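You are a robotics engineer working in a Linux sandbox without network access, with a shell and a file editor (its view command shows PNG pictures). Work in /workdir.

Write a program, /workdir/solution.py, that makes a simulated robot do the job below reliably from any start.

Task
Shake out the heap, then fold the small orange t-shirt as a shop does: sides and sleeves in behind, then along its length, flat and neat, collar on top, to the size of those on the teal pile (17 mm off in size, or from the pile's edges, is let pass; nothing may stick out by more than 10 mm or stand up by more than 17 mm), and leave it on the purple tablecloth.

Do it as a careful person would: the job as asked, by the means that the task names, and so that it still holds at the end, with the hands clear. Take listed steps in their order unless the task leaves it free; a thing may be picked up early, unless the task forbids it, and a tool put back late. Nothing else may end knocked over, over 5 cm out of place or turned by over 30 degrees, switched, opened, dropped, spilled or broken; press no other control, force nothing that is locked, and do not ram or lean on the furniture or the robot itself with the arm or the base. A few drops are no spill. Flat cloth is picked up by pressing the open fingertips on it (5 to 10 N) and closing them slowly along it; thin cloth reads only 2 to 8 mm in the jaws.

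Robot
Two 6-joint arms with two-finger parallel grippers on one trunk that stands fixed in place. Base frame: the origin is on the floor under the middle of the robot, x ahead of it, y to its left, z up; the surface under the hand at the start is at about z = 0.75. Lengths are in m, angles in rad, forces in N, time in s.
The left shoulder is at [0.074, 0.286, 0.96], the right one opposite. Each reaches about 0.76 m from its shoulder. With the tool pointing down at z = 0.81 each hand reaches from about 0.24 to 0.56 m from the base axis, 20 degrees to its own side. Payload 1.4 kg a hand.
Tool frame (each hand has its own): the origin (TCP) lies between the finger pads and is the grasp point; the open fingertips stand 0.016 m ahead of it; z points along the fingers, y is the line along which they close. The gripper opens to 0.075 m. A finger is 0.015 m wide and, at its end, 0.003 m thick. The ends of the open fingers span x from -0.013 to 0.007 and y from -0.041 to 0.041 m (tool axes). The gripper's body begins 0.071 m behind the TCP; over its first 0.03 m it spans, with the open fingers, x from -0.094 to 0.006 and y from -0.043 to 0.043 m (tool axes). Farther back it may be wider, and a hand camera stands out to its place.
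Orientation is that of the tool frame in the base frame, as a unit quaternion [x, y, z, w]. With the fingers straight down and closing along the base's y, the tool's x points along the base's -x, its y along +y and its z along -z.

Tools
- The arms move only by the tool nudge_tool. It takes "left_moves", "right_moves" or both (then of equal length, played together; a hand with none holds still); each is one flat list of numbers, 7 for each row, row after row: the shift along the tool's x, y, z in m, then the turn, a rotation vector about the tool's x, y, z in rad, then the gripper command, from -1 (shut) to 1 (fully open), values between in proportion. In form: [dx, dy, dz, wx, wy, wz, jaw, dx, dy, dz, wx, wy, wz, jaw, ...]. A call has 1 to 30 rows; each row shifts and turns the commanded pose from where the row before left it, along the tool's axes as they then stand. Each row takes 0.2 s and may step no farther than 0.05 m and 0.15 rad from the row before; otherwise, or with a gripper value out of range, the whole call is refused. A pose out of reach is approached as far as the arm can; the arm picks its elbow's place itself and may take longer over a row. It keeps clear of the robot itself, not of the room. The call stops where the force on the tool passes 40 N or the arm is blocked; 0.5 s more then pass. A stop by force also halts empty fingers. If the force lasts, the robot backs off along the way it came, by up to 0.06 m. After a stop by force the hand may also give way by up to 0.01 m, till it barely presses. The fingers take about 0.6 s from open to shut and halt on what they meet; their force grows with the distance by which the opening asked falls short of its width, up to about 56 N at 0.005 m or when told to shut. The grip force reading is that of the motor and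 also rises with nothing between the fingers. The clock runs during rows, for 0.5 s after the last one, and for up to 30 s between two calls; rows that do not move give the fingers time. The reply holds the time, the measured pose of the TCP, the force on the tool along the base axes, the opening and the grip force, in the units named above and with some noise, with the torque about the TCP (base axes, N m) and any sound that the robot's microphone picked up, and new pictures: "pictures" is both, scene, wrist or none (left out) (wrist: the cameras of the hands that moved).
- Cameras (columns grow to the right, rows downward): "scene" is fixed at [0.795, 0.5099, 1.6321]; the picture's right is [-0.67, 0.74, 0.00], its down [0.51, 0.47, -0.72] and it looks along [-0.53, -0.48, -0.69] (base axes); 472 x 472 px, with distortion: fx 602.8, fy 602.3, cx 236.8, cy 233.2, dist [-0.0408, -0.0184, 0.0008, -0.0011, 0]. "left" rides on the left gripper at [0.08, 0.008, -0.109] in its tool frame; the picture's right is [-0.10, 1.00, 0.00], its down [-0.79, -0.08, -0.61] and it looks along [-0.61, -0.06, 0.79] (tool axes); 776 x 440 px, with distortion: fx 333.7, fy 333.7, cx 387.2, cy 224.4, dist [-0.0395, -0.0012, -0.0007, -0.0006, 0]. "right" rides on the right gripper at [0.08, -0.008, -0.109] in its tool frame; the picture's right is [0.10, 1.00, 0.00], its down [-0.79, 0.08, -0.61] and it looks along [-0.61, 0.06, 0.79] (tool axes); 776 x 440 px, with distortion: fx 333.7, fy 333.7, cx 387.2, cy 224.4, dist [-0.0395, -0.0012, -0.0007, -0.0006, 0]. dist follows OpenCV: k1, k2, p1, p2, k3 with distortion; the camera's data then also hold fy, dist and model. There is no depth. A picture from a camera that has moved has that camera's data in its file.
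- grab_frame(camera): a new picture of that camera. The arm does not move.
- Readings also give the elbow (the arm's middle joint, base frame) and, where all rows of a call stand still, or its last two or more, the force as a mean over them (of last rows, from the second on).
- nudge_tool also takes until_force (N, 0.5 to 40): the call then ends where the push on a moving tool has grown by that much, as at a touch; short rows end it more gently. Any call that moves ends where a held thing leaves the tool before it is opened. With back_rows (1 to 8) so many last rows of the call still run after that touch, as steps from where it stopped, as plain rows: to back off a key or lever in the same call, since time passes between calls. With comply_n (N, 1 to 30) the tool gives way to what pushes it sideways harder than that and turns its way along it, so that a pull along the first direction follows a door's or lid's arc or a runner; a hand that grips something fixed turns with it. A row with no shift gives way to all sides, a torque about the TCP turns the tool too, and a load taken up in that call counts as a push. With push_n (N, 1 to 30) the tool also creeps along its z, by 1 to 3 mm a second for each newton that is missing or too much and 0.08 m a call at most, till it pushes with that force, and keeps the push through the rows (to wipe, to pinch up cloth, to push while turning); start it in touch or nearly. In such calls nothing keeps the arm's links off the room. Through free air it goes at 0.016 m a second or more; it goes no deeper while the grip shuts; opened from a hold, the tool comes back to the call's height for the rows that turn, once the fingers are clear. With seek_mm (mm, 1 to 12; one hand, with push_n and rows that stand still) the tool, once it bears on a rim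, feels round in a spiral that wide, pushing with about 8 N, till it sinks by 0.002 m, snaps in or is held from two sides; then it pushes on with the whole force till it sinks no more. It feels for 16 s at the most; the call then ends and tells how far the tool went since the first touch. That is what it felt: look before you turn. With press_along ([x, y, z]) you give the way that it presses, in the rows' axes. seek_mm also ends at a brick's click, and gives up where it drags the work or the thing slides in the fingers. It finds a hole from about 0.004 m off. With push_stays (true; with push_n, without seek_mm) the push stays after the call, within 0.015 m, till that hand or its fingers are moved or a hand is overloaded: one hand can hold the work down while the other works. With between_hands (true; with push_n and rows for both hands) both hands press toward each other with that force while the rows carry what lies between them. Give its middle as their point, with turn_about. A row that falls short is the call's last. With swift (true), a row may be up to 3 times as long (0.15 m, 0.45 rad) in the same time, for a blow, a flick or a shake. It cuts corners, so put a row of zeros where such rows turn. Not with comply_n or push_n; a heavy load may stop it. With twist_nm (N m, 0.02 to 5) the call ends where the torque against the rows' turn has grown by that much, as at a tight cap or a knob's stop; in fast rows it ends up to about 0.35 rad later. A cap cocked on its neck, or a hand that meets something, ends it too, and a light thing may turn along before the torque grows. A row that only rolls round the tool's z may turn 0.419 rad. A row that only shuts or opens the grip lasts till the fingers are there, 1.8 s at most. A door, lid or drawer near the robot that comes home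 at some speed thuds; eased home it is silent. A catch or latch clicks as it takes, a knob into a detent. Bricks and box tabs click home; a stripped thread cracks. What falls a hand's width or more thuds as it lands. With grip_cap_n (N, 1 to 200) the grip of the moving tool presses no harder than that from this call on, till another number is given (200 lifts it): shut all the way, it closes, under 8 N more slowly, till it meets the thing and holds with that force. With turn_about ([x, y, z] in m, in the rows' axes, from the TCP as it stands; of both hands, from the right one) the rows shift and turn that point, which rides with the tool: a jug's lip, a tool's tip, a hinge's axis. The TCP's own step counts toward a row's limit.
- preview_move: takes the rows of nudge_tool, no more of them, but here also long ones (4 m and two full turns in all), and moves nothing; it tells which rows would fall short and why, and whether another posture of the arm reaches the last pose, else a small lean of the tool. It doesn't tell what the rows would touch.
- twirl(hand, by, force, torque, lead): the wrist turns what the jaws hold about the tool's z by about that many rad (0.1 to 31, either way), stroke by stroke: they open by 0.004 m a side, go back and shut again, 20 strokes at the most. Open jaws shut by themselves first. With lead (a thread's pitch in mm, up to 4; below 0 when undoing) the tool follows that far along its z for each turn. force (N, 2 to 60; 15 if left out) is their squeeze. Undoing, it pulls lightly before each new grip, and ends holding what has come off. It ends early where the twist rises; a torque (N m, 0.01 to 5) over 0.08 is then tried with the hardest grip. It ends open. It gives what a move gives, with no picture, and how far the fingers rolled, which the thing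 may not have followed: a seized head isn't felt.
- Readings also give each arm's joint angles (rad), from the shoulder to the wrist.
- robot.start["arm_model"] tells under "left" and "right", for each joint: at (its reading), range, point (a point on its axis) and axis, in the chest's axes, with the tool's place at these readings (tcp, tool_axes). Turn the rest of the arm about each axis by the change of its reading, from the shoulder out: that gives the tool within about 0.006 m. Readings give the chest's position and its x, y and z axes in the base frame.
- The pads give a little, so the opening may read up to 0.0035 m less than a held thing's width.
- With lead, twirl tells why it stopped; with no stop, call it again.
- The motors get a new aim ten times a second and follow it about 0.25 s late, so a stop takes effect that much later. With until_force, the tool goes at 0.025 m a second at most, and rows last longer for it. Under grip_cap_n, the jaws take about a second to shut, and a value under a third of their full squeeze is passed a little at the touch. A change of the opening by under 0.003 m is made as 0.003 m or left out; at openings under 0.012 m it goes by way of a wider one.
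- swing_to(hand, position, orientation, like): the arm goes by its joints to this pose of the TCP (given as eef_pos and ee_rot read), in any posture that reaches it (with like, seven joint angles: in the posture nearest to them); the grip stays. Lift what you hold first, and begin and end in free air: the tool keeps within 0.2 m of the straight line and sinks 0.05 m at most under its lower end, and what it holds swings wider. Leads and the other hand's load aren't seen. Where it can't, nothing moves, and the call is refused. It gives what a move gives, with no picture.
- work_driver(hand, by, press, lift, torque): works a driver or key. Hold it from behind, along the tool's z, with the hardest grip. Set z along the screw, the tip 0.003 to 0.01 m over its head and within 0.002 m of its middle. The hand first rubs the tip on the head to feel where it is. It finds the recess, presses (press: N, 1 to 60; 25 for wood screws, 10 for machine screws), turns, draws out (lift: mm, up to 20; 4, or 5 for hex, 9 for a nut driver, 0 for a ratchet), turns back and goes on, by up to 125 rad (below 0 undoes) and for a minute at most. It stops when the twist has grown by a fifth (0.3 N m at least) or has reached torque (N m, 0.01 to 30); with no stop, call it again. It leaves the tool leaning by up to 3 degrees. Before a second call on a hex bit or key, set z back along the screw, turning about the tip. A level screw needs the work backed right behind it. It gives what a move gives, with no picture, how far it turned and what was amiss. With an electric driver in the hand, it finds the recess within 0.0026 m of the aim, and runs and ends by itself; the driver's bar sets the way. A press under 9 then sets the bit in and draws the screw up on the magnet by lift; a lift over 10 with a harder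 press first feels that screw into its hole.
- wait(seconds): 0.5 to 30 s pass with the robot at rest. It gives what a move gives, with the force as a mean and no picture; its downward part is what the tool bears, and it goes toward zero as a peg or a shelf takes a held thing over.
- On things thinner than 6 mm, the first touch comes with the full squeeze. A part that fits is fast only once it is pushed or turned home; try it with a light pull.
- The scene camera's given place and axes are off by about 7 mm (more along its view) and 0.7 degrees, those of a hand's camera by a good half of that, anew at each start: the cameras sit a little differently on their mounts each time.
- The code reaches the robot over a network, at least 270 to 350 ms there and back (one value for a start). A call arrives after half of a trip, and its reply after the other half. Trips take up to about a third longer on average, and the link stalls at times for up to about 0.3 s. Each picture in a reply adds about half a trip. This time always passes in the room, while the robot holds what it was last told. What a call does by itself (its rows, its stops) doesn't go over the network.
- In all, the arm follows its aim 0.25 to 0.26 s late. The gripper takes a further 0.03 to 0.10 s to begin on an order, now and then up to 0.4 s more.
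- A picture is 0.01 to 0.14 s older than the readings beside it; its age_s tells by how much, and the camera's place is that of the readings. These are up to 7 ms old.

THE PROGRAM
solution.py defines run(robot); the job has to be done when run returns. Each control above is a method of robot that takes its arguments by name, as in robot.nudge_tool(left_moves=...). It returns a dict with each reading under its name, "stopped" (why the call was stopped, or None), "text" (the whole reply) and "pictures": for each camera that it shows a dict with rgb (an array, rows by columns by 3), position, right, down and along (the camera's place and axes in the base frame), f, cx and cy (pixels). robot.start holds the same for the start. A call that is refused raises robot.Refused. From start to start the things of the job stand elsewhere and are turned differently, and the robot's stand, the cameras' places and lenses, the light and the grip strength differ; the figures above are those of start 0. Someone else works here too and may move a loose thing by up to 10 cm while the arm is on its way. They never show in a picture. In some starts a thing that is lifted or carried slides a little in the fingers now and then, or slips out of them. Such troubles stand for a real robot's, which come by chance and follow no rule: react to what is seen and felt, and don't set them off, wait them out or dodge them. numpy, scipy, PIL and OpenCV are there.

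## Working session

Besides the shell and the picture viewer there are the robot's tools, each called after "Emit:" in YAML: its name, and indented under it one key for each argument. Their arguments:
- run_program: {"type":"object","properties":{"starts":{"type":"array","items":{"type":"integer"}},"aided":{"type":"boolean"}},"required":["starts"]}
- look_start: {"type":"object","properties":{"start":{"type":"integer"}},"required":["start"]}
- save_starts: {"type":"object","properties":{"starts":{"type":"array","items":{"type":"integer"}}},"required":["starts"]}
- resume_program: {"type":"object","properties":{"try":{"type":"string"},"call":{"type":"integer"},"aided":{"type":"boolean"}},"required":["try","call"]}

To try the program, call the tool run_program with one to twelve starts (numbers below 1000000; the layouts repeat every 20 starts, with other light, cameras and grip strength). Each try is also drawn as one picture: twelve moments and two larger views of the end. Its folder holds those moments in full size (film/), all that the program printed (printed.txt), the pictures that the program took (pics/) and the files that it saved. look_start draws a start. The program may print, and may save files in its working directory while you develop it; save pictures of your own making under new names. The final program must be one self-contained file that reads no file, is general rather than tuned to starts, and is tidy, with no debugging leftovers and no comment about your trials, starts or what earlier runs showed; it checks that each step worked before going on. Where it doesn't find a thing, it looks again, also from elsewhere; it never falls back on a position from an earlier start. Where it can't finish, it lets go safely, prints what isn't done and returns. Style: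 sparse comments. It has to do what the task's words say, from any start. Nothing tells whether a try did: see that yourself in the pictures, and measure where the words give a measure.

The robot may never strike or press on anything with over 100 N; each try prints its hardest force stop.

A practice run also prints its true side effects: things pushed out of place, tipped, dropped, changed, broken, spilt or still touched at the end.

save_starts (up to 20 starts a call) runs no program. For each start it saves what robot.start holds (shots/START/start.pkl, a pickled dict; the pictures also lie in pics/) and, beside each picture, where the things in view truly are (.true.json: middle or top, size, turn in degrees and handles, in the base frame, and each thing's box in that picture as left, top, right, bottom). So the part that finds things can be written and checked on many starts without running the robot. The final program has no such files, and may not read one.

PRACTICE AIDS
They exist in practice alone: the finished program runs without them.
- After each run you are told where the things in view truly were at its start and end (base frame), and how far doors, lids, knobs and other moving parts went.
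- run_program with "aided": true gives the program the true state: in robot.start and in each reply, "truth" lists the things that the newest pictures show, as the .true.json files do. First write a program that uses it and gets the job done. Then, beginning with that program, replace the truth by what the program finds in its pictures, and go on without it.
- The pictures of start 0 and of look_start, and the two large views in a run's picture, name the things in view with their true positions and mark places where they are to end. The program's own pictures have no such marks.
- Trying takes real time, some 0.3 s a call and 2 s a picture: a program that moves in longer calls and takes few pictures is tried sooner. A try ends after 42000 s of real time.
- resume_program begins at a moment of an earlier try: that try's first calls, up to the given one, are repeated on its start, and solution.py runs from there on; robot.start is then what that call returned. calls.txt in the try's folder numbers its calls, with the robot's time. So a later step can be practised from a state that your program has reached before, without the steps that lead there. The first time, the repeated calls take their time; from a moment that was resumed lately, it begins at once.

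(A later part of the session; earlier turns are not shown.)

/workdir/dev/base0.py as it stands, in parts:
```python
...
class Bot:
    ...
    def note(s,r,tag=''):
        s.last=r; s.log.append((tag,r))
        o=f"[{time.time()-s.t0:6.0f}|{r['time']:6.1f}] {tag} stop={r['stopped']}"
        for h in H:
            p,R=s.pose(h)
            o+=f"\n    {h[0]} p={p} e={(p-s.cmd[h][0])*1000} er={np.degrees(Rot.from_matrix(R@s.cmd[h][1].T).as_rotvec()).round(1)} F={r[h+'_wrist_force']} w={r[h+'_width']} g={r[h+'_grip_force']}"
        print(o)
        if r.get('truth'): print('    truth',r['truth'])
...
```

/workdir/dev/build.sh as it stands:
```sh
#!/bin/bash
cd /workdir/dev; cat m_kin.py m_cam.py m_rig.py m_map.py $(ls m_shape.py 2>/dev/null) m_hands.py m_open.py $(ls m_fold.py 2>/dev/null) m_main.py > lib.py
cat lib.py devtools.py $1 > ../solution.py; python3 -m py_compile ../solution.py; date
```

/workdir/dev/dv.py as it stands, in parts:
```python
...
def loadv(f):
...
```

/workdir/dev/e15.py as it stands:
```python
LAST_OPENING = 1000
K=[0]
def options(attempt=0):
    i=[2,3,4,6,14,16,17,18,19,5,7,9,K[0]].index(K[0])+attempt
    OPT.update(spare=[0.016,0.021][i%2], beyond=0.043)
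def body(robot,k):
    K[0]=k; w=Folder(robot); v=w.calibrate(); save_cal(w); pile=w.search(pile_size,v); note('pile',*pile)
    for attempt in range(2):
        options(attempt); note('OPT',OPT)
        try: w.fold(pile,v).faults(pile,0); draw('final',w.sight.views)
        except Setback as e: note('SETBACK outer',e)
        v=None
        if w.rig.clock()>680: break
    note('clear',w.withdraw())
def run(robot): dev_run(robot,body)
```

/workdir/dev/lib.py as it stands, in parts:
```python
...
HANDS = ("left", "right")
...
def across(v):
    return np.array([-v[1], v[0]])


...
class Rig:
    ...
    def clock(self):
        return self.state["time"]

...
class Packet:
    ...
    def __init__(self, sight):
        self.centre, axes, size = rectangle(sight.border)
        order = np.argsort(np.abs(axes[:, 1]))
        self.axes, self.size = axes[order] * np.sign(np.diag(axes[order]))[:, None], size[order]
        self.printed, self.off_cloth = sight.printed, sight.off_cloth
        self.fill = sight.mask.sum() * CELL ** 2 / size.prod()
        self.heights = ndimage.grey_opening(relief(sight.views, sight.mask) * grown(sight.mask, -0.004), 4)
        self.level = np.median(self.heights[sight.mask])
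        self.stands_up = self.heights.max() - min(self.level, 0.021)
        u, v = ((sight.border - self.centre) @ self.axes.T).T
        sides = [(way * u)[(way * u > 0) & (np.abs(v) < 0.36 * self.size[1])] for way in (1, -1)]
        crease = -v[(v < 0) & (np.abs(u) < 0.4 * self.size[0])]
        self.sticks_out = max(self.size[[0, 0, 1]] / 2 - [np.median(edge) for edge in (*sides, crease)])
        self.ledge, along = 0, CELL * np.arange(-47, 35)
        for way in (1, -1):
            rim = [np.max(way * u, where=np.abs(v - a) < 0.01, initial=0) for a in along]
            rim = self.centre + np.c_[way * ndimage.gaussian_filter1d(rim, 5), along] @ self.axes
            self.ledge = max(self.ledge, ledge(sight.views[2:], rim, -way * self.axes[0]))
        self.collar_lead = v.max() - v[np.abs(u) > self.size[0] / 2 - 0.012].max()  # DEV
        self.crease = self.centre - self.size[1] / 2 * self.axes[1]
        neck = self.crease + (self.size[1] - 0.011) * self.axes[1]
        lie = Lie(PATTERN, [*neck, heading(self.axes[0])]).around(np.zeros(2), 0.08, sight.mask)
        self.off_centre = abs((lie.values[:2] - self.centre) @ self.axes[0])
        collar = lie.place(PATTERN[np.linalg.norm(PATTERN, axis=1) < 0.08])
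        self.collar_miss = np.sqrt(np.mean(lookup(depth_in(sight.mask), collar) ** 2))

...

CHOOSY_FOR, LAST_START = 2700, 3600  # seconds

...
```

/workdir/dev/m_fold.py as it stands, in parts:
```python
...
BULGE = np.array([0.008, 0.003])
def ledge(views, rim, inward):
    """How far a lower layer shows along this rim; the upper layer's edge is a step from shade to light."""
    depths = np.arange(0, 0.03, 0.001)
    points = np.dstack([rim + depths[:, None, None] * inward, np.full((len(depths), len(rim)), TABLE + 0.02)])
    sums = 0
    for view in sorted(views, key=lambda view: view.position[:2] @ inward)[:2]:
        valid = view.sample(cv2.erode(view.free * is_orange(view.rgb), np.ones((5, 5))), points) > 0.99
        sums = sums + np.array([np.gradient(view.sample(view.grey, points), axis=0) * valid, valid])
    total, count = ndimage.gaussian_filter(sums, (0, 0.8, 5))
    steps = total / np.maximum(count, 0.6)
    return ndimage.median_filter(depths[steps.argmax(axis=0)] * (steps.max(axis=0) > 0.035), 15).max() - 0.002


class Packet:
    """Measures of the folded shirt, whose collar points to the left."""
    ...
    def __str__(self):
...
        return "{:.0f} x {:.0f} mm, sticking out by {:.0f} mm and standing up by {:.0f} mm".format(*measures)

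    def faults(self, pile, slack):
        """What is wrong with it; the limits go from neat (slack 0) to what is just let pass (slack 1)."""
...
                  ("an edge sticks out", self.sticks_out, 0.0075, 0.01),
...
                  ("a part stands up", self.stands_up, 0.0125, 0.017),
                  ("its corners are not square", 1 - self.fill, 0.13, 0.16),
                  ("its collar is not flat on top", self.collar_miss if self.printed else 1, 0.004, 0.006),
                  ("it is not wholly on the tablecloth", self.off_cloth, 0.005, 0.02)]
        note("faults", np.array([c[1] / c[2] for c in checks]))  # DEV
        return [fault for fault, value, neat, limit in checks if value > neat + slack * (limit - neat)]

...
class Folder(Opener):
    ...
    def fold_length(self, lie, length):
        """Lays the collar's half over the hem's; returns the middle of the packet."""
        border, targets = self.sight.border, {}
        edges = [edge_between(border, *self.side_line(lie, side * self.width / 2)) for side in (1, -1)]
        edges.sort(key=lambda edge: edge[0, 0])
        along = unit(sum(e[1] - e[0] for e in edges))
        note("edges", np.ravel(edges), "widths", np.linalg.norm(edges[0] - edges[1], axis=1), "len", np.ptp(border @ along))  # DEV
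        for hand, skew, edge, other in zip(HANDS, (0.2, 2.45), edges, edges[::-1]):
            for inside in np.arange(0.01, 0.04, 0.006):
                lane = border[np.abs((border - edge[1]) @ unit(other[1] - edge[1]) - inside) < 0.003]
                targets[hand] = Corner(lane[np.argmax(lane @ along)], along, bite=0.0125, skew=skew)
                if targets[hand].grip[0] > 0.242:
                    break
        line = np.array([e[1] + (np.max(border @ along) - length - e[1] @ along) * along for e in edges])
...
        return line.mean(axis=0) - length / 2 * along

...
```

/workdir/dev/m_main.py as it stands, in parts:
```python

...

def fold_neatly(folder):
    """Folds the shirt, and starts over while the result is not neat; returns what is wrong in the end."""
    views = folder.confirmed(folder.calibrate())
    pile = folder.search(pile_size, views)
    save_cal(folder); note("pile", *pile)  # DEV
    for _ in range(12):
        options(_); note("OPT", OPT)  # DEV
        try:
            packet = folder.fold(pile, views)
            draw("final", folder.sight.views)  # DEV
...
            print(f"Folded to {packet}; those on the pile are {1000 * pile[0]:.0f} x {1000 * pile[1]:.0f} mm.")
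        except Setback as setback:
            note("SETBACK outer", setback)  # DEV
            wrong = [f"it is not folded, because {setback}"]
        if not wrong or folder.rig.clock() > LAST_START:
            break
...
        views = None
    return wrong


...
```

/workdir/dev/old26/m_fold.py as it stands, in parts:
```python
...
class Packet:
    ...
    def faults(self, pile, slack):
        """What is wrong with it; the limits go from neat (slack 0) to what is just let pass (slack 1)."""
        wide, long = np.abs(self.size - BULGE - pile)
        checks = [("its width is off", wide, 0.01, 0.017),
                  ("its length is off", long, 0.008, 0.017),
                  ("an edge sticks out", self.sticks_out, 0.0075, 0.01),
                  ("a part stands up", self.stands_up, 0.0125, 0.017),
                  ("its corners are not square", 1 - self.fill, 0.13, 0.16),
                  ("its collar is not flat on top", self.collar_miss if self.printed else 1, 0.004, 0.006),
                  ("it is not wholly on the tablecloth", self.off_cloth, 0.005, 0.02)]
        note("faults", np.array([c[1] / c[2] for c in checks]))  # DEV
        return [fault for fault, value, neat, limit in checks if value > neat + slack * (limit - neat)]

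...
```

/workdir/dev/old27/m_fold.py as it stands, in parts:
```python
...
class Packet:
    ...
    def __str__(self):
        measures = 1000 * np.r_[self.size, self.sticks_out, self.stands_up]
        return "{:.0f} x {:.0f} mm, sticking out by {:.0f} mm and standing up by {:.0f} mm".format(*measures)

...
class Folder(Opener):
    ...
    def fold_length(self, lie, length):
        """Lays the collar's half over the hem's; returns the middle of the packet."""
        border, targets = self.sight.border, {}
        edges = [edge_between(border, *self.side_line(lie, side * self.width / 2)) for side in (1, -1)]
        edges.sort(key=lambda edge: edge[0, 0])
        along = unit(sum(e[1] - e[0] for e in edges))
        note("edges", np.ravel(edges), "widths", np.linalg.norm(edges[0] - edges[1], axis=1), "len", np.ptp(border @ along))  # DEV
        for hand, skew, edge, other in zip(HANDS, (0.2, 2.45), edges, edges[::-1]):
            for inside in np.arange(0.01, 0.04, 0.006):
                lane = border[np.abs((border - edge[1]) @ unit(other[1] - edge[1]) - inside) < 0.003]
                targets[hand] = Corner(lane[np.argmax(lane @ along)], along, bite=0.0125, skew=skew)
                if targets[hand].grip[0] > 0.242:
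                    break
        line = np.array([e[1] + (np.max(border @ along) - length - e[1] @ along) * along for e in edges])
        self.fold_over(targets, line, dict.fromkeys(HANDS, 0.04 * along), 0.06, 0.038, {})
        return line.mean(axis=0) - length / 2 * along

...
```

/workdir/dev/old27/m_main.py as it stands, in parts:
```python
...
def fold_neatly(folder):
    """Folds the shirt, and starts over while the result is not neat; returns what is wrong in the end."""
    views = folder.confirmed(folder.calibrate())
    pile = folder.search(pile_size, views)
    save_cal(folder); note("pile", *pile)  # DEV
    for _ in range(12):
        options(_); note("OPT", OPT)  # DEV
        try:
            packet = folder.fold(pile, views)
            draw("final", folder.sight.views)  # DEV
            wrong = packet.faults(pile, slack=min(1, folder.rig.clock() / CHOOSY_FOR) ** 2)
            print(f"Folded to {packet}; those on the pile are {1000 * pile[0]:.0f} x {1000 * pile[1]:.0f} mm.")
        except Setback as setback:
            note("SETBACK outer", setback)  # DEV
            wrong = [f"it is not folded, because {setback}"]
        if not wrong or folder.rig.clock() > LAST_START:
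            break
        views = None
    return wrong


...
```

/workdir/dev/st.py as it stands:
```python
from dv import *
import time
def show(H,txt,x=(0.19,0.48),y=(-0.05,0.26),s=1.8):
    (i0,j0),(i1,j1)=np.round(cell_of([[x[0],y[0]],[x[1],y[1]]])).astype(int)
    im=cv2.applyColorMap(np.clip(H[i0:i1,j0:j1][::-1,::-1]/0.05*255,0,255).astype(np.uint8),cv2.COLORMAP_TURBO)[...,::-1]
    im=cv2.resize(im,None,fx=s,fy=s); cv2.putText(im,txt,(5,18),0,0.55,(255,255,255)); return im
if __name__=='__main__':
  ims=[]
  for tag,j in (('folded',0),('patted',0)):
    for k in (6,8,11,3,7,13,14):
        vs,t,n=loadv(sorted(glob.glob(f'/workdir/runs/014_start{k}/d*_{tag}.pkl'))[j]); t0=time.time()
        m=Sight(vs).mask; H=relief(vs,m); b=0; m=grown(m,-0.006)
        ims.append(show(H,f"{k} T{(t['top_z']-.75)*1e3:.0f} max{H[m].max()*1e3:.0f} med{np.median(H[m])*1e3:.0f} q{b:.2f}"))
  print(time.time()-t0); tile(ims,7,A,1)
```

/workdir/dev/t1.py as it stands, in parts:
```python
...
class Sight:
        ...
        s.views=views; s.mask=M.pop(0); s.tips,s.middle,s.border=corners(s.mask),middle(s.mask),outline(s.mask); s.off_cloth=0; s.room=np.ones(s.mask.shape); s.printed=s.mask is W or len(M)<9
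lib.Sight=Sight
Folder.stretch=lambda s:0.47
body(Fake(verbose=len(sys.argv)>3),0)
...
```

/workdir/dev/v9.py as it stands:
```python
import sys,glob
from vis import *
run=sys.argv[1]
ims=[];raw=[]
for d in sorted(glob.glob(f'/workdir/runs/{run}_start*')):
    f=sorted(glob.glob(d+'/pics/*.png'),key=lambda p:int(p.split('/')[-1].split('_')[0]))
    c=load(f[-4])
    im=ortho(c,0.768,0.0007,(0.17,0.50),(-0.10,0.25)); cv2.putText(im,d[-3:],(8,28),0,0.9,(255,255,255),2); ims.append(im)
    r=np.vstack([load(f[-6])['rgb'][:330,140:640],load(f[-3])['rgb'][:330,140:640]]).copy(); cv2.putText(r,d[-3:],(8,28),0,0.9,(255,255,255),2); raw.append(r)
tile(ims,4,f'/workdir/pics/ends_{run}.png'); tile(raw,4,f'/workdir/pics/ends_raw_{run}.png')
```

```bash
cd /workdir/dev; grep -n "Setback" m_open.py m_hands.py m_fold.py; python3 - <<'PY'
def sub(f,a,b):
    s=open(f).read(); assert s.count(a)==1,(f,a,s.count(a)); open(f,'w').write(s.replace(a,b))
sub('m_fold.py','''        self.off_centre = abs((lie.values[:2] - self.centre) @ self.axes[0])
''','')
sub('m_fold.py','''        measures = 1000 * np.r_[self.size, self.sticks_out, self.stands_up]''','''        measures = 1000 * np.r_[self.size, max(self.sticks_out, self.ledge), self.stands_up]''')
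sub('m_fold.py','''        wide, long = np.abs(self.size - BULGE - pile)
        checks = [("its width is off", wide, 0.01, 0.017),
                  ("its length is off", long, 0.008, 0.017),
                  ("an edge sticks out", self.sticks_out, 0.0075, 0.01),
''','''        wide, long = self.size - BULGE - pile
        checks = [("it is too wide", wide, 0.006, 0.017),
                  ("it is too narrow", -wide, 0.01, 0.017),
                  ("it is too long", long, 0.009, 0.017),
                  ("it is too short", -long, 0.005, 0.017),
                  ("an edge sticks out", self.sticks_out, 0.0075, 0.01),
                  ("its lower half sticks out", self.ledge, 0.0085, 0.0105),
''')
sub('m_fold.py','''dict.fromkeys(HANDS, 0.04 * along), 0.06''','''dict.fromkeys(HANDS, 0.04 * along + 0.004 * across(along)), 0.06''')
sub('m_main.py','''CHOOSY_FOR, LAST_START = 2700, 3600  # seconds''','''CHOOSY_FOR, LAST_START = 1600, 3600  # seconds''')
sub('m_main.py','''slack=min(1, folder.rig.clock() / CHOOSY_FOR) ** 2)''','''slack=np.interp(folder.rig.clock(), (CHOOSY_FOR, LAST_START), (0, 1)))''')
sub('m_main.py','''            break
        views = None
''','''            break
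        print("Starting over: " + "; ".join(wrong) + ".")
        views = None
''')
PY
sed -n '/def open_out/,$p' m_open.py; sed -n '/def fold_length/,/def inspect/p' m_fold.py; sed -n '/def trace/,/def pat/p' m_fold.py; sed -n '/def pinch/,/def lift/p' m_hands.py; grep -h SETBACK ../runs/02[26]_*/log.txt | cut -c1-150 | sed 's/[0-9.]\+/N/g' | sort | uniq -c | sort -rn
```

```text
m_open.py:43:            raise Setback("no corner of the shirt can be gripped")
m_open.py:62:            raise Setback("the shirt's other end is out of reach")
m_open.py:202:            except Setback:
m_open.py:206:        raise Setback("the shirt would not lie open")
m_hands.py:45:        except Setback:
m_hands.py:53:            except Setback:
m_hands.py:59:            raise Setback("the hands' cameras do not agree on the tablecloth")
m_hands.py:95:                except Setback:
m_hands.py:118:            raise Setback("the shirt is out of reach")
m_hands.py:128:                raise Setback("the shirt is no longer where it was seen")
m_hands.py:149:        except Setback:
m_hands.py:160:                raise Setback(f"the {hand} hand has lost the cloth")
m_hands.py:224:            except Setback:
m_fold.py:88:            raise Setback("the sides did not stay folded in")
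m_fold.py:123:            raise Setback("a corner of the shirt is hidden")
m_fold.py:161:        except Setback:
    def open_out(self, views):
        last, lays = None, np.inf
        for patience in np.clip(np.linspace(0.5, 2.3, 30), 1, 1.6):
            if self.rig.clock() > LAST_OPENING:
                break
            try:
                self.put_down()
                self.sight = self.search(Sight, views or self.look())
                lie = recognise(self.sight.mask)
                note("look", round(lie.match, 3), "creased", lie.creased, "print", self.sight.printed, "open", SPY[0].shirt["lies_open"], round(self.sight.mask.sum() / FULL_AREA, 2), lie.values)  # DEV
                draw("look", self.sight.views, self.sight.tips, polys=[lie.place(PATTERN)])  # DEV
                ready = last == "creased" and self.neatly_creased(lie, patience)
                if ready:
                    return ready
                last = lays < np.inf and lie.match > 0.84 and self.lay_again(lie, patience, lays < 5)
                lays += 1
                if not last:
                    if len(self.sight.views) <= 2:
                        self.sight = Sight(self.sight.views + self.look_closely(self.sight.middle))
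                    sleeves = [lie.free_corner(SLEEVE * [side, 1], self.sight.tips) for side in (1, -1)]
                    self.shake_out(sleeves if lie.match > 0.78 else [])
                    lays = 0
            except Setback:
                note("SETBACK", __import__("sys").exc_info()[1])  # DEV
                last = None
            views = None
        raise Setback("the shirt would not lie open")
    def fold_length(self, lie, length):
        """Lays the collar's half over the hem's; returns the middle of the packet."""
        border, targets = self.sight.border, {}
        edges = [edge_between(border, *self.side_line(lie, side * self.width / 2)) for side in (1, -1)]
        edges.sort(key=lambda edge: edge[0, 0])
        along = unit(sum(e[1] - e[0] for e in edges))
        note("edges", np.ravel(edges), "widths", np.linalg.norm(edges[0] - edges[1], axis=1), "len", np.ptp(border @ along))  # DEV
        for hand, skew, edge, other in zip(HANDS, (0.2, 2.45), edges, edges[::-1]):
            for inside in np.arange(0.01, 0.04, 0.006):
                lane = border[np.abs((border - edge[1]) @ unit(other[1] - edge[1]) - inside) < 0.003]
                targets[hand] = Corner(lane[np.argmax(lane @ along)], along, bite=0.0125, skew=skew)
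                if targets[hand].grip[0] > 0.242:
                    break
        line = np.array([e[1] + (np.max(border @ along) - length - e[1] @ along) * along for e in edges])
        self.fold_over(targets, line, dict.fromkeys(HANDS, 0.04 * along + 0.004 * across(along)), 0.06, 0.038, {})
        return line.mean(axis=0) - length / 2 * along

    def inspect(self, centre):
    def trace(self, way, rot, opening):
        """Takes the left hand's fingertips through these spots (place, height) on the packet."""
        self.go({"left": (at(way[0][0], TOUCH + 0.07), rot)}, {"left": jaw_for(opening)})
        self.rig.take_readings(["left"])
        try:
            self.rig.move({"left": [(at(p, TOUCH + z), rot) for p, z in way]}, 0.015)
        except Setback:
            self.rise(["left"])

    def pat(self, packet, points, opening):
    def pinch(self, hands):
        try:
            self.close(hands, push_n=6)
        except Setback:
            self.close(hands, push_n=5)

    def lift(self, shifts):
     11 SETBACK outer the shirt would not lie open
      1 SETBACK the shirt is no longer where it was seen
      1 SETBACK stopped in row N (left hand): the held thing left the tool; the commanded pose is now the measured one
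      1 SETBACK outer stopped in row N (right hand): the held thing left the tool; the commanded pose is now the measured one
```

```bash
cd /workdir/dev; python3 - <<'PY'
def sub(f,a,b):
    s=open(f).read(); assert s.count(a)==1,(f,a,s.count(a)); open(f,'w').write(s.replace(a,b))
sub('m_fold.py','15).max() - 0.002\n','15).max() - 0.0025\n')
sub('m_fold.py','self.ledge, 0.0085, 0.0105)','self.ledge, 0.008, 0.01)')
sub('m_open.py','''            except Setback:
                note("SETBACK"''','''            except Setback as setback:
                print(f"Looking again: {setback}.")
                note("SETBACK"''')
sub('m_main.py','''        if not wrong or folder.rig.clock() > LAST_START:
            break
        print("Starting over: " + "; ".join(wrong) + ".")
''','''        if not wrong or folder.rig.clock() > LAST_START:
            break
        print("Not right yet: " + "; ".join(wrong) + ".")
''')
s=open('t1.py').read()
if 'lib.ledge' not in s: open('t1.py','w').write(s.replace("lib.Sight=Sight\n","lib.Sight=Sight; lib.ledge=lambda *a:0\n"))
PY
./final.sh; awk 'length>120' ../solution.py; E=e15.py python3 t1.py 4 "" | tail -8; diff solution_027.py ../solution.py
cat > t_fin.py <<'PY'
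from st import *
import final
for f in sorted(glob.glob('/workdir/runs/027_start*/d99_final.pkl')):
    P=final.Packet(final.Sight(loadv(f)[0])); print(f[23:26],P,P.faults(np.array([0.185,0.228]),0),P.faults(np.array([0.185,0.228]),1))
PY
OMP_NUM_THREADS=1 python3 t_fin.py
```

```text
undefined set() unused ['__str__']
attrs never read set()
6c7ded75ab0cfbdcecf766f7cee4613a  ../solution.py
1435 ../solution.py
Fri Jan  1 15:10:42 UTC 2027
stroke
packet [0.191 0.231] out 0.003 lead 0.000 col 0.0049 fill 0.994 up 0.020 med 0.022 0 1
packet [0.191 0.231] out 0.003 lead 0.000 col 0.0049 fill 0.994 up 0.020 med 0.022 0 1
packet [0.191 0.231] out 0.003 lead 0.000 col 0.0049 fill 0.994 up 0.020 med 0.022 0 1
faults [-1.5    0.9   -0.333  0.6    0.467  0.     1.597  0.048  1.214  0.   ]
OPT {'spare': 0.016, 'beyond': 0.043}
look 0.564 creased True print True open 0 0.31 [ 0.155 -0.258  2.718  1.989 -0.21 ]
  hover right [ 0.408 -0.038] [0. 0.] 1 yaw -45 out -45 lean 0
1211c1211,1212
<             except Setback:
---
>             except Setback as setback:
>                 print(f"Looking again: {setback}.")
1220a1222,1234
> def ledge(views, rim, inward):
>     """How far a lower layer shows along this rim; the upper layer's edge is a step from shade to light."""
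>     depths = np.arange(0, 0.03, 0.001)
>     points = np.dstack([rim + depths[:, None, None] * inward, np.full((len(depths), len(rim)), TABLE + 0.02)])
>     sums = 0
>     for view in sorted(views, key=lambda view: view.position[:2] @ inward)[:2]:
>         valid = view.sample(cv2.erode(view.free * is_orange(view.rgb), np.ones((5, 5))), points) > 0.99
>         sums = sums + np.array([np.gradient(view.sample(view.grey, points), axis=0) * valid, valid])
>     total, count = ndimage.gaussian_filter(sums, (0, 0.8, 5))
>     steps = total / np.maximum(count, 0.6)
>     return ndimage.median_filter(depths[steps.argmax(axis=0)] * (steps.max(axis=0) > 0.035), 15).max() - 0.0025
> 
> 
1236a1251,1255
>         self.ledge, along = 0, CELL * np.arange(-47, 35)
>         for way in (1, -1):
>             rim = [np.max(way * u, where=np.abs(v - a) < 0.01, initial=0) for a in along]
>             rim = self.centre + np.c_[way * ndimage.gaussian_filter1d(rim, 5), along] @ self.axes
>             self.ledge = max(self.ledge, ledge(sight.views[2:], rim, -way * self.axes[0]))
1244c1263
<         measures = 1000 * np.r_[self.size, self.sticks_out, self.stands_up]
---
>         measures = 1000 * np.r_[self.size, max(self.sticks_out, self.ledge), self.stands_up]
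1249,1251c1268,1272
<         wide, long = np.abs(self.size - BULGE - pile)
<         checks = [("its width is off", wide, 0.01, 0.017),
<                   ("its length is off", long, 0.008, 0.017),
---
>         wide, long = self.size - BULGE - pile
>         checks = [("it is too wide", wide, 0.006, 0.017),
>                   ("it is too narrow", -wide, 0.01, 0.017),
>                   ("it is too long", long, 0.009, 0.017),
>                   ("it is too short", -long, 0.005, 0.017),
1252a1274
>                   ("its lower half sticks out", self.ledge, 0.008, 0.01),
1333c1355
<         self.fold_over(targets, line, dict.fromkeys(HANDS, 0.04 * along), 0.06, 0.038, {})
---
>         self.fold_over(targets, line, dict.fromkeys(HANDS, 0.04 * along + 0.004 * across(along)), 0.06, 0.038, {})
1382c1404
< CHOOSY_FOR, LAST_START = 2700, 3600  # seconds
---
> CHOOSY_FOR, LAST_START = 1600, 3600  # seconds
1392c1414
<             wrong = packet.faults(pile, slack=min(1, folder.rig.clock() / CHOOSY_FOR) ** 2)
---
>             wrong = packet.faults(pile, slack=np.interp(folder.rig.clock(), (CHOOSY_FOR, LAST_START), (0, 1)))
1397a1420
>         print("Not right yet: " + "; ".join(wrong) + ".")
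200 188 x 234 mm, sticking out by 5 mm and standing up by 7 mm [] []
201 194 x 235 mm, sticking out by 8 mm and standing up by 10 mm [] []
202 193 x 229 mm, sticking out by 7 mm and standing up by 7 mm [] []
203 206 x 231 mm, sticking out by 8 mm and standing up by 6 mm ['it is too wide', 'an edge sticks out'] []
204 191 x 229 mm, sticking out by 4 mm and standing up by 9 mm [] []
205 191 x 231 mm, sticking out by 8 mm and standing up by 7 mm ['its lower half sticks out'] []
206 185 x 223 mm, sticking out by 5 mm and standing up by 9 mm ['it is too short'] []
207 201 x 228 mm, sticking out by 14 mm and standing up by 9 mm ['it is too wide', 'its lower half sticks out'] ['its lower half sticks out']
208 187 x 233 mm, sticking out by 4 mm and standing up by 9 mm [] []
209 197 x 236 mm, sticking out by 5 mm and standing up by 7 mm [] []
210 195 x 234 mm, sticking out by 8 mm and standing up by 9 mm ['its lower half sticks out'] []
211 194 x 236 mm, sticking out by 5 mm and standing up by 9 mm [] []Traceback (most recent call last):
  File "/workdir/dev/t1.py", line 21, in <module>
    body(Fake(verbose=len(sys.argv)>3),0)
    ~~~~^^^^^^^^^^^^^^^^^^^^^^^^^^^^^^^^^
  File "<string>", line 10, in body
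  File "/workdir/dev/lib.py", line 1424, in fold
    lie = self.open_out(views)
  File "/workdir/dev/lib.py", line 1223, in open_out
    self.shake_out(sleeves if lie.match > 0.78 else [])
    ~~~~~~~~~~~~~~^^^^^^^^^^^^^^^^^^^^^^^^^^^^^^^^^^^^^
  File "/workdir/dev/lib.py", line 1080, in shake_out
    self.sight, along = Sight(self.look([other])), unit(np.subtract(top, end))
                        ~~~~~^^^^^^^^^^^^^^^^^^^^
  File "/workdir/dev/t1.py", line 18, in __init__
    s.views=views; s.mask=M.pop(0); s.tips,s.middle,s.border=corners(s.mask),middle(s.mask),outline(s.mask); s.off_cloth=0; s.room=np.ones(s.mask.shape); s.printed=s.mask is W or len(M)<9
                          ~~~~~^^^
IndexError: pop from empty list
```

Emit:
run_program:
  starts: [212,213,214,215,216,217,218,219,220,221,222,223]
  aided: false

```text
start 212: the program ran to its end; ended at 625 s after 249 calls; force stops 0; side effects: none; picture: runs/029_start212/film.png
truly, at the start (base frame, m): purple tablecloth top [0.48, -0.14, 0.75], turned -90.0 degrees; small orange t-shirt middle [0.375, 0.148, 0.784], its own corners (two of the hem, then the upper outer ends) [[0.305, 0.14, 0.752], [0.363, 0.151, 0.751], [0.409, 0.051, 0.751], [0.323, 0.224, 0.751]], the middle of its top edge [0.463, 0.126, 0.752], 19% lying open; folded teal t-shirt middle [0.665, 0.121, 0.781], turned -70.0 degrees; folded teal t-shirt middle [0.667, 0.115, 0.76], turned -73.0 degrees
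truly, at the end (base frame, m): purple tablecloth top [0.48, -0.14, 0.75], turned -90.0 degrees; small orange t-shirt middle [0.321, 0.087, 0.761], its own corners (two of the hem, then the upper outer ends) [[0.295, 0.152, 0.757], [0.348, 0.165, 0.758], [0.261, 0.121, 0.759], [0.365, 0.138, 0.765]], the middle of its top edge [0.338, 0.206, 0.752], 28% lying open
truly, parts that move: perfume bottle trigger turns from 0 (shut) to 16 (open) degrees: -0 at the start, -0 to -0 on the way, -0 at the end
Folded to 187 x 239 mm, sticking out by 3 mm and standing up by 5 mm; those on the pile are 182 x 229 mm.
The shirt is folded.

start 213: the program ran to its end; ended at 1344 s after 571 calls; force stops 0; side effects: none; picture: runs/029_start213/film.png
truly, at the start (base frame, m): purple tablecloth top [0.48, -0.14, 0.75], turned -90.0 degrees; small orange t-shirt middle [0.365, 0.132, 0.784], its own corners (two of the hem, then the upper outer ends) [[0.435, 0.139, 0.752], [0.377, 0.129, 0.751], [0.331, 0.229, 0.751], [0.417, 0.056, 0.751]], the middle of its top edge [0.277, 0.154, 0.752], 20% lying open; folded teal t-shirt middle [0.671, 0.155, 0.781], turned -82.0 degrees; folded teal t-shirt middle [0.673, 0.151, 0.76], turned -85.0 degrees
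truly, at the end (base frame, m): purple tablecloth top [0.48, -0.14, 0.75], turned -90.0 degrees; small orange t-shirt middle [0.335, 0.07, 0.762], its own corners (two of the hem, then the upper outer ends) [[0.307, 0.156, 0.757], [0.36, 0.162, 0.761], [0.284, 0.086, 0.759], [0.377, 0.117, 0.768]], the middle of its top edge [0.344, 0.184, 0.752], 27% lying open
truly, parts that move: perfume bottle trigger turns from 0 (shut) to 16 (open) degrees: -0 at the start, -0 to -0 on the way, -0 at the end
Folded to 189 x 225 mm, sticking out by 5 mm and standing up by 7 mm; those on the pile are 183 x 229 mm.
Not right yet: it is too short.
Folded to 186 x 234 mm, sticking out by 4 mm and standing up by 9 mm; those on the pile are 183 x 229 mm.
The shirt is folded.

start 214: the program ran to its end; ended at 1158 s after 479 calls; force stops 0; side effects: none; picture: runs/029_start214/film.png
truly, at the start (base frame, m): purple tablecloth top [0.48, -0.14, 0.75], turned -90.0 degrees; small orange t-shirt middle [0.365, 0.132, 0.784], its own corners (two of the hem, then the upper outer ends) [[0.435, 0.139, 0.752], [0.377, 0.129, 0.751], [0.331, 0.229, 0.751], [0.417, 0.056, 0.751]], the middle of its top edge [0.277, 0.154, 0.752], 20% lying open; folded teal t-shirt middle [0.698, 0.106, 0.781], turned -110.0 degrees; folded teal t-shirt middle [0.693, 0.102, 0.76], turned -113.0 degrees
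truly, at the end (base frame, m): purple tablecloth top [0.48, -0.14, 0.75], turned -90.0 degrees; small orange t-shirt middle [0.347, 0.056, 0.761], its own corners (two of the hem, then the upper outer ends) [[0.307, 0.14, 0.756], [0.383, 0.127, 0.759], [0.309, 0.105, 0.759], [0.389, 0.1, 0.767]], the middle of its top edge [0.352, 0.168, 0.752], 29% lying open
truly, parts that move: perfume bottle trigger turns from 0 (shut) to 16 (open) degrees: -0 at the start, -0 to -0 on the way, -0 at the end
Folded to 204 x 228 mm, sticking out by 9 mm and standing up by 9 mm; those on the pile are 187 x 227 mm.
Not right yet: it is too wide; an edge sticks out.
Folded to 200 x 232 mm, sticking out by 7 mm and standing up by 7 mm; those on the pile are 187 x 227 mm.
The shirt is folded.

start 215: the program ran to its end; ended at 1633 s after 663 calls; force stops 0; side effects: none; picture: runs/029_start215/film.png
truly, at the start (base frame, m): purple tablecloth top [0.48, -0.14, 0.75], turned -90.0 degrees; small orange t-shirt middle [0.365, 0.132, 0.784], its own corners (two of the hem, then the upper outer ends) [[0.435, 0.14, 0.752], [0.377, 0.129, 0.751], [0.331, 0.229, 0.751], [0.417, 0.056, 0.751]], the middle of its top edge [0.277, 0.154, 0.752], 20% lying open; folded teal t-shirt middle [0.686, 0.157, 0.781], turned -94.0 degrees; folded teal t-shirt middle [0.684, 0.145, 0.76], turned -97.0 degrees
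truly, at the end (base frame, m): purple tablecloth top [0.48, -0.14, 0.75], turned -90.0 degrees; small orange t-shirt middle [0.329, 0.076, 0.762], its own corners (two of the hem, then the upper outer ends) [[0.307, 0.153, 0.76], [0.348, 0.162, 0.759], [0.269, 0.116, 0.759], [0.373, 0.122, 0.765]], the middle of its top edge [0.328, 0.188, 0.752], 27% lying open
truly, parts that move: perfume bottle trigger turns from 0 (shut) to 16 (open) degrees: -0 at the start, -0 to -0 on the way, -0 at the end
Folded to 189 x 224 mm, sticking out by 12 mm and standing up by 9 mm; those on the pile are 184 x 228 mm.
Not right yet: it is too short; its lower half sticks out.
Folded to 188 x 239 mm, sticking out by 7 mm and standing up by 7 mm; those on the pile are 184 x 228 mm.
The shirt is folded.

start 216: the program ran to its end; ended at 779 s after 310 calls; force stops 0; side effects: none; picture: runs/029_start216/film.png
truly, at the start (base frame, m): purple tablecloth top [0.48, -0.14, 0.75], turned -90.0 degrees; small orange t-shirt middle [0.365, 0.132, 0.784], its own corners (two of the hem, then the upper outer ends) [[0.435, 0.139, 0.752], [0.377, 0.129, 0.751], [0.331, 0.229, 0.751], [0.417, 0.056, 0.751]], the middle of its top edge [0.277, 0.154, 0.752], 20% lying open; folded teal t-shirt middle [0.723, 0.142, 0.781], turned -94.0 degrees; folded teal t-shirt middle [0.721, 0.13, 0.76], turned -97.0 degrees
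truly, at the end (base frame, m): purple tablecloth top [0.48, -0.14, 0.75], turned -90.0 degrees; small orange t-shirt middle [0.347, 0.075, 0.761], its own corners (two of the hem, then the upper outer ends) [[0.298, 0.157, 0.755], [0.388, 0.157, 0.76], [0.299, 0.113, 0.758], [0.382, 0.113, 0.767]], the middle of its top edge [0.341, 0.19, 0.752], 28% lying open
truly, parts that move: perfume bottle trigger turns from 0 (shut) to 16 (open) degrees: -0 at the start, -0 to -0 on the way, -0 at the end
Folded to 196 x 235 mm, sticking out by 6 mm and standing up by 7 mm; those on the pile are 186 x 230 mm.
The shirt is folded.

start 217: the program ran to its end; ended at 527 s after 212 calls; force stops 0; side effects: none; picture: runs/029_start217/film.png
truly, at the start (base frame, m): purple tablecloth top [0.48, -0.14, 0.75], turned -90.0 degrees; small orange t-shirt middle [0.375, 0.148, 0.784], its own corners (two of the hem, then the upper outer ends) [[0.305, 0.14, 0.752], [0.363, 0.151, 0.751], [0.409, 0.051, 0.751], [0.323, 0.224, 0.751]], the middle of its top edge [0.463, 0.126, 0.752], 19% lying open; folded teal t-shirt middle [0.649, 0.114, 0.781], turned -89.0 degrees; folded teal t-shirt middle [0.648, 0.106, 0.76], turned -92.0 degrees
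truly, at the end (base frame, m): purple tablecloth top [0.48, -0.14, 0.75], turned -90.0 degrees; small orange t-shirt middle [0.325, 0.056, 0.762], its own corners (two of the hem, then the upper outer ends) [[0.289, 0.148, 0.754], [0.335, 0.133, 0.765], [0.29, 0.055, 0.759], [0.37, 0.086, 0.77]], the middle of its top edge [0.347, 0.166, 0.752], 27% lying open
truly, parts that move: perfume bottle trigger turns from 0 (shut) to 16 (open) degrees: -0 at the start, -0 to -0 on the way, -0 at the end
Folded to 189 x 231 mm, sticking out by 4 mm and standing up by 9 mm; those on the pile are 183 x 228 mm.
The shirt is folded.

start 218: the program ran to its end; ended at 553 s after 234 calls; force stops 0; side effects: none; picture: runs/029_start218/film.png
truly, at the start (base frame, m): purple tablecloth top [0.48, -0.14, 0.75], turned -90.0 degrees; small orange t-shirt middle [0.375, 0.148, 0.784], its own corners (two of the hem, then the upper outer ends) [[0.305, 0.14, 0.752], [0.363, 0.151, 0.751], [0.409, 0.051, 0.751], [0.323, 0.224, 0.751]], the middle of its top edge [0.463, 0.126, 0.752], 19% lying open; folded teal t-shirt middle [0.659, 0.101, 0.781], turned -118.0 degrees; folded teal t-shirt middle [0.652, 0.099, 0.76], turned -121.0 degrees
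truly, at the end (base frame, m): purple tablecloth top [0.48, -0.14, 0.75], turned -90.0 degrees; small orange t-shirt middle [0.335, 0.07, 0.761], its own corners (two of the hem, then the upper outer ends) [[0.299, 0.155, 0.757], [0.35, 0.157, 0.764], [0.287, 0.103, 0.758], [0.378, 0.111, 0.764]], the middle of its top edge [0.335, 0.179, 0.752], 27% lying open
truly, parts that move: perfume bottle trigger turns from 0 (shut) to 16 (open) degrees: -0 at the start, -0 to -0 on the way, -0 at the end
Folded to 191 x 223 mm, sticking out by 4 mm and standing up by 8 mm; those on the pile are 184 x 220 mm.
The shirt is folded.

start 219: the program ran to its end; ended at 1335 s after 534 calls; force stops 0; side effects: none; picture: runs/029_start219/film.png
truly, at the start (base frame, m): purple tablecloth top [0.48, -0.14, 0.75], turned -90.0 degrees; small orange t-shirt middle [0.375, 0.148, 0.784], its own corners (two of the hem, then the upper outer ends) [[0.305, 0.14, 0.752], [0.363, 0.151, 0.751], [0.409, 0.051, 0.751], [0.323, 0.224, 0.751]], the middle of its top edge [0.463, 0.126, 0.752], 19% lying open; folded teal t-shirt middle [0.682, 0.119, 0.781], turned -72.0 degrees; folded teal t-shirt middle [0.684, 0.114, 0.76], turned -74.0 degrees
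truly, at the end (base frame, m): purple tablecloth top [0.48, -0.14, 0.75], turned -90.0 degrees; small orange t-shirt middle [0.325, 0.058, 0.762], its own corners (two of the hem, then the upper outer ends) [[0.299, 0.144, 0.756], [0.352, 0.154, 0.761], [0.31, 0.041, 0.756], [0.36, 0.083, 0.765]], the middle of its top edge [0.346, 0.17, 0.759], 27% lying open
truly, parts that move: perfume bottle trigger turns from 0 (shut) to 16 (open) degrees: -0 at the start, -0 to -0 on the way, -0 at the end
Folded to 201 x 235 mm, sticking out by 12 mm and standing up by 9 mm; those on the pile are 181 x 227 mm.
Not right yet: it is too wide; its lower half sticks out.
Folded to 193 x 232 mm, sticking out by 5 mm and standing up by 11 mm; those on the pile are 181 x 227 mm.
The shirt is folded.

start 220: the program ran to its end; ended at 2137 s after 889 calls; force stops 0; side effects: none; picture: runs/029_start220/film.png
truly, at the start (base frame, m): purple tablecloth top [0.48, -0.14, 0.75], turned -90.0 degrees; small orange t-shirt middle [0.365, 0.132, 0.784], its own corners (two of the hem, then the upper outer ends) [[0.435, 0.139, 0.752], [0.377, 0.129, 0.751], [0.331, 0.229, 0.751], [0.417, 0.056, 0.751]], the middle of its top edge [0.277, 0.154, 0.752], 20% lying open; folded teal t-shirt middle [0.713, 0.12, 0.781], turned -107.0 degrees; folded teal t-shirt middle [0.709, 0.113, 0.76], turned -110.0 degrees
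truly, at the end (base frame, m): purple tablecloth top [0.48, -0.14, 0.75], turned -90.0 degrees; small orange t-shirt middle [0.334, 0.058, 0.762], its own corners (two of the hem, then the upper outer ends) [[0.309, 0.15, 0.762], [0.363, 0.152, 0.763], [0.278, 0.066, 0.759], [0.384, 0.082, 0.764]], the middle of its top edge [0.349, 0.167, 0.757], 27% lying open
truly, parts that move: perfume bottle trigger turns from 0 (shut) to 16 (open) degrees: -0 at the start, -0 to -0 on the way, -0 at the end
Folded to 201 x 232 mm, sticking out by 10 mm and standing up by 9 mm; those on the pile are 185 x 227 mm.
Not right yet: it is too wide; its lower half sticks out.
Folded to 190 x 228 mm, sticking out by 8 mm and standing up by 7 mm; those on the pile are 185 x 227 mm.
Not right yet: its lower half sticks out.
Folded to 186 x 227 mm, sticking out by 7 mm and standing up by 9 mm; those on the pile are 185 x 227 mm.
The shirt is folded.

start 221: the program ran to its end; ended at 2918 s after 1209 calls; force stops 0; side effects: none; picture: runs/029_start221/film.png
truly, at the start (base frame, m): purple tablecloth top [0.48, -0.14, 0.75], turned -90.0 degrees; small orange t-shirt middle [0.365, 0.132, 0.784], its own corners (two of the hem, then the upper outer ends) [[0.435, 0.139, 0.752], [0.377, 0.129, 0.751], [0.331, 0.229, 0.751], [0.417, 0.056, 0.751]], the middle of its top edge [0.277, 0.154, 0.752], 20% lying open
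truly, at the end (base frame, m): purple tablecloth top [0.48, -0.14, 0.75], turned -90.0 degrees; small orange t-shirt middle [0.318, 0.075, 0.761], its own corners (two of the hem, then the upper outer ends) [[0.281, 0.159, 0.758], [0.325, 0.16, 0.76], [0.265, 0.111, 0.759], [0.358, 0.113, 0.763]], the middle of its top edge [0.329, 0.189, 0.752], 29% lying open
truly, parts that move: perfume bottle trigger turns from 0 (shut) to 16 (open) degrees: -0 at the start, -0 to -0 on the way, -0 at the end
Looking again: stopped in row 3 (right hand): the held thing left the tool; the commanded pose is now the measured one.
Looking again: stopped in row 3 (left hand): the held thing left the tool; the commanded pose is now the measured one.
Not right yet: it is not folded, because a pose was out of reach.
Folded to 193 x 243 mm, sticking out by 4 mm and standing up by 8 mm; those on the pile are 186 x 229 mm.
Not right yet: it is too long.
Folded to 195 x 235 mm, sticking out by 5 mm and standing up by 6 mm; those on the pile are 186 x 229 mm.
The shirt is folded.

start 222: the program ran to its end; ended at 1729 s after 702 calls; force stops 0; side effects: none; picture: runs/029_start222/film.png
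truly, at the start (base frame, m): purple tablecloth top [0.48, -0.14, 0.75], turned -90.0 degrees; small orange t-shirt middle [0.365, 0.132, 0.784], its own corners (two of the hem, then the upper outer ends) [[0.435, 0.139, 0.752], [0.377, 0.129, 0.751], [0.331, 0.229, 0.751], [0.417, 0.056, 0.751]], the middle of its top edge [0.277, 0.154, 0.752], 20% lying open; folded teal t-shirt middle [0.711, 0.134, 0.781], turned -94.0 degrees; folded teal t-shirt middle [0.709, 0.122, 0.76], turned -96.0 degrees
truly, at the end (base frame, m): purple tablecloth top [0.48, -0.14, 0.75], turned -90.0 degrees; small orange t-shirt middle [0.323, 0.069, 0.762], its own corners (two of the hem, then the upper outer ends) [[0.296, 0.15, 0.756], [0.359, 0.156, 0.761], [0.285, 0.088, 0.759], [0.373, 0.108, 0.764]], the middle of its top edge [0.334, 0.182, 0.752], 27% lying open
truly, parts that move: perfume bottle trigger turns from 0 (shut) to 16 (open) degrees: -0 at the start, -0 to -0 on the way, -0 at the end
Folded to 191 x 215 mm, sticking out by 8 mm and standing up by 21 mm; those on the pile are 184 x 229 mm.
Not right yet: it is too short; a part stands up; its collar is not flat on top.
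Folded to 194 x 241 mm, sticking out by 4 mm and standing up by 10 mm; those on the pile are 184 x 229 mm.
Not right yet: it is too long.
Folded to 187 x 235 mm, sticking out by 6 mm and standing up by 9 mm; those on the pile are 184 x 229 mm.
The shirt is folded.

start 223: the program ran to its end; ended at 3281 s after 1401 calls; force stops 0; side effects: none; picture: runs/029_start223/film.png
truly, at the start (base frame, m): purple tablecloth top [0.48, -0.14, 0.75], turned -90.0 degrees; small orange t-shirt middle [0.365, 0.132, 0.784], its own corners (two of the hem, then the upper outer ends) [[0.435, 0.139, 0.752], [0.377, 0.129, 0.751], [0.331, 0.229, 0.751], [0.417, 0.056, 0.751]], the middle of its top edge [0.277, 0.154, 0.752], 20% lying open
truly, at the end (base frame, m): purple tablecloth top [0.48, -0.14, 0.75], turned -90.0 degrees; small orange t-shirt middle [0.324, 0.083, 0.761], its own corners (two of the hem, then the upper outer ends) [[0.291, 0.15, 0.755], [0.366, 0.163, 0.758], [0.284, 0.117, 0.758], [0.364, 0.141, 0.766]], the middle of its top edge [0.313, 0.201, 0.752], 29% lying open
truly, parts that move: perfume bottle trigger turns from 0 (shut) to 16 (open) degrees: -0 at the start, -0 to -0 on the way, -0 at the end
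Folded to 209 x 233 mm, sticking out by 12 mm and standing up by 10 mm; those on the pile are 185 x 229 mm.
Not right yet: it is too wide; an edge sticks out; its lower half sticks out.
Looking again: stopped in row 4 (left hand): the held thing left the tool; the commanded pose is now the measured one.
Folded to 196 x 239 mm, sticking out by 12 mm and standing up by 9 mm; those on the pile are 185 x 229 mm.
Not right yet: an edge sticks out; its lower half sticks out.
Looking again: a hand did not follow.
Looking again: a hand did not follow.
Folded to 198 x 239 mm, sticking out by 7 mm and standing up by 6 mm; those on the pile are 185 x 229 mm.
The shirt is folded.
```

```bash
cd /workdir/dev; cp ../solution.py solution_029.py; python3 v9.py 029; cp -r ../runs/029_start223/pics /tmp/p223; cp -r ../runs/029_start221/pics /tmp/p221; ls ../runs/029_start223/pics | wc -l
```

```text
790
```

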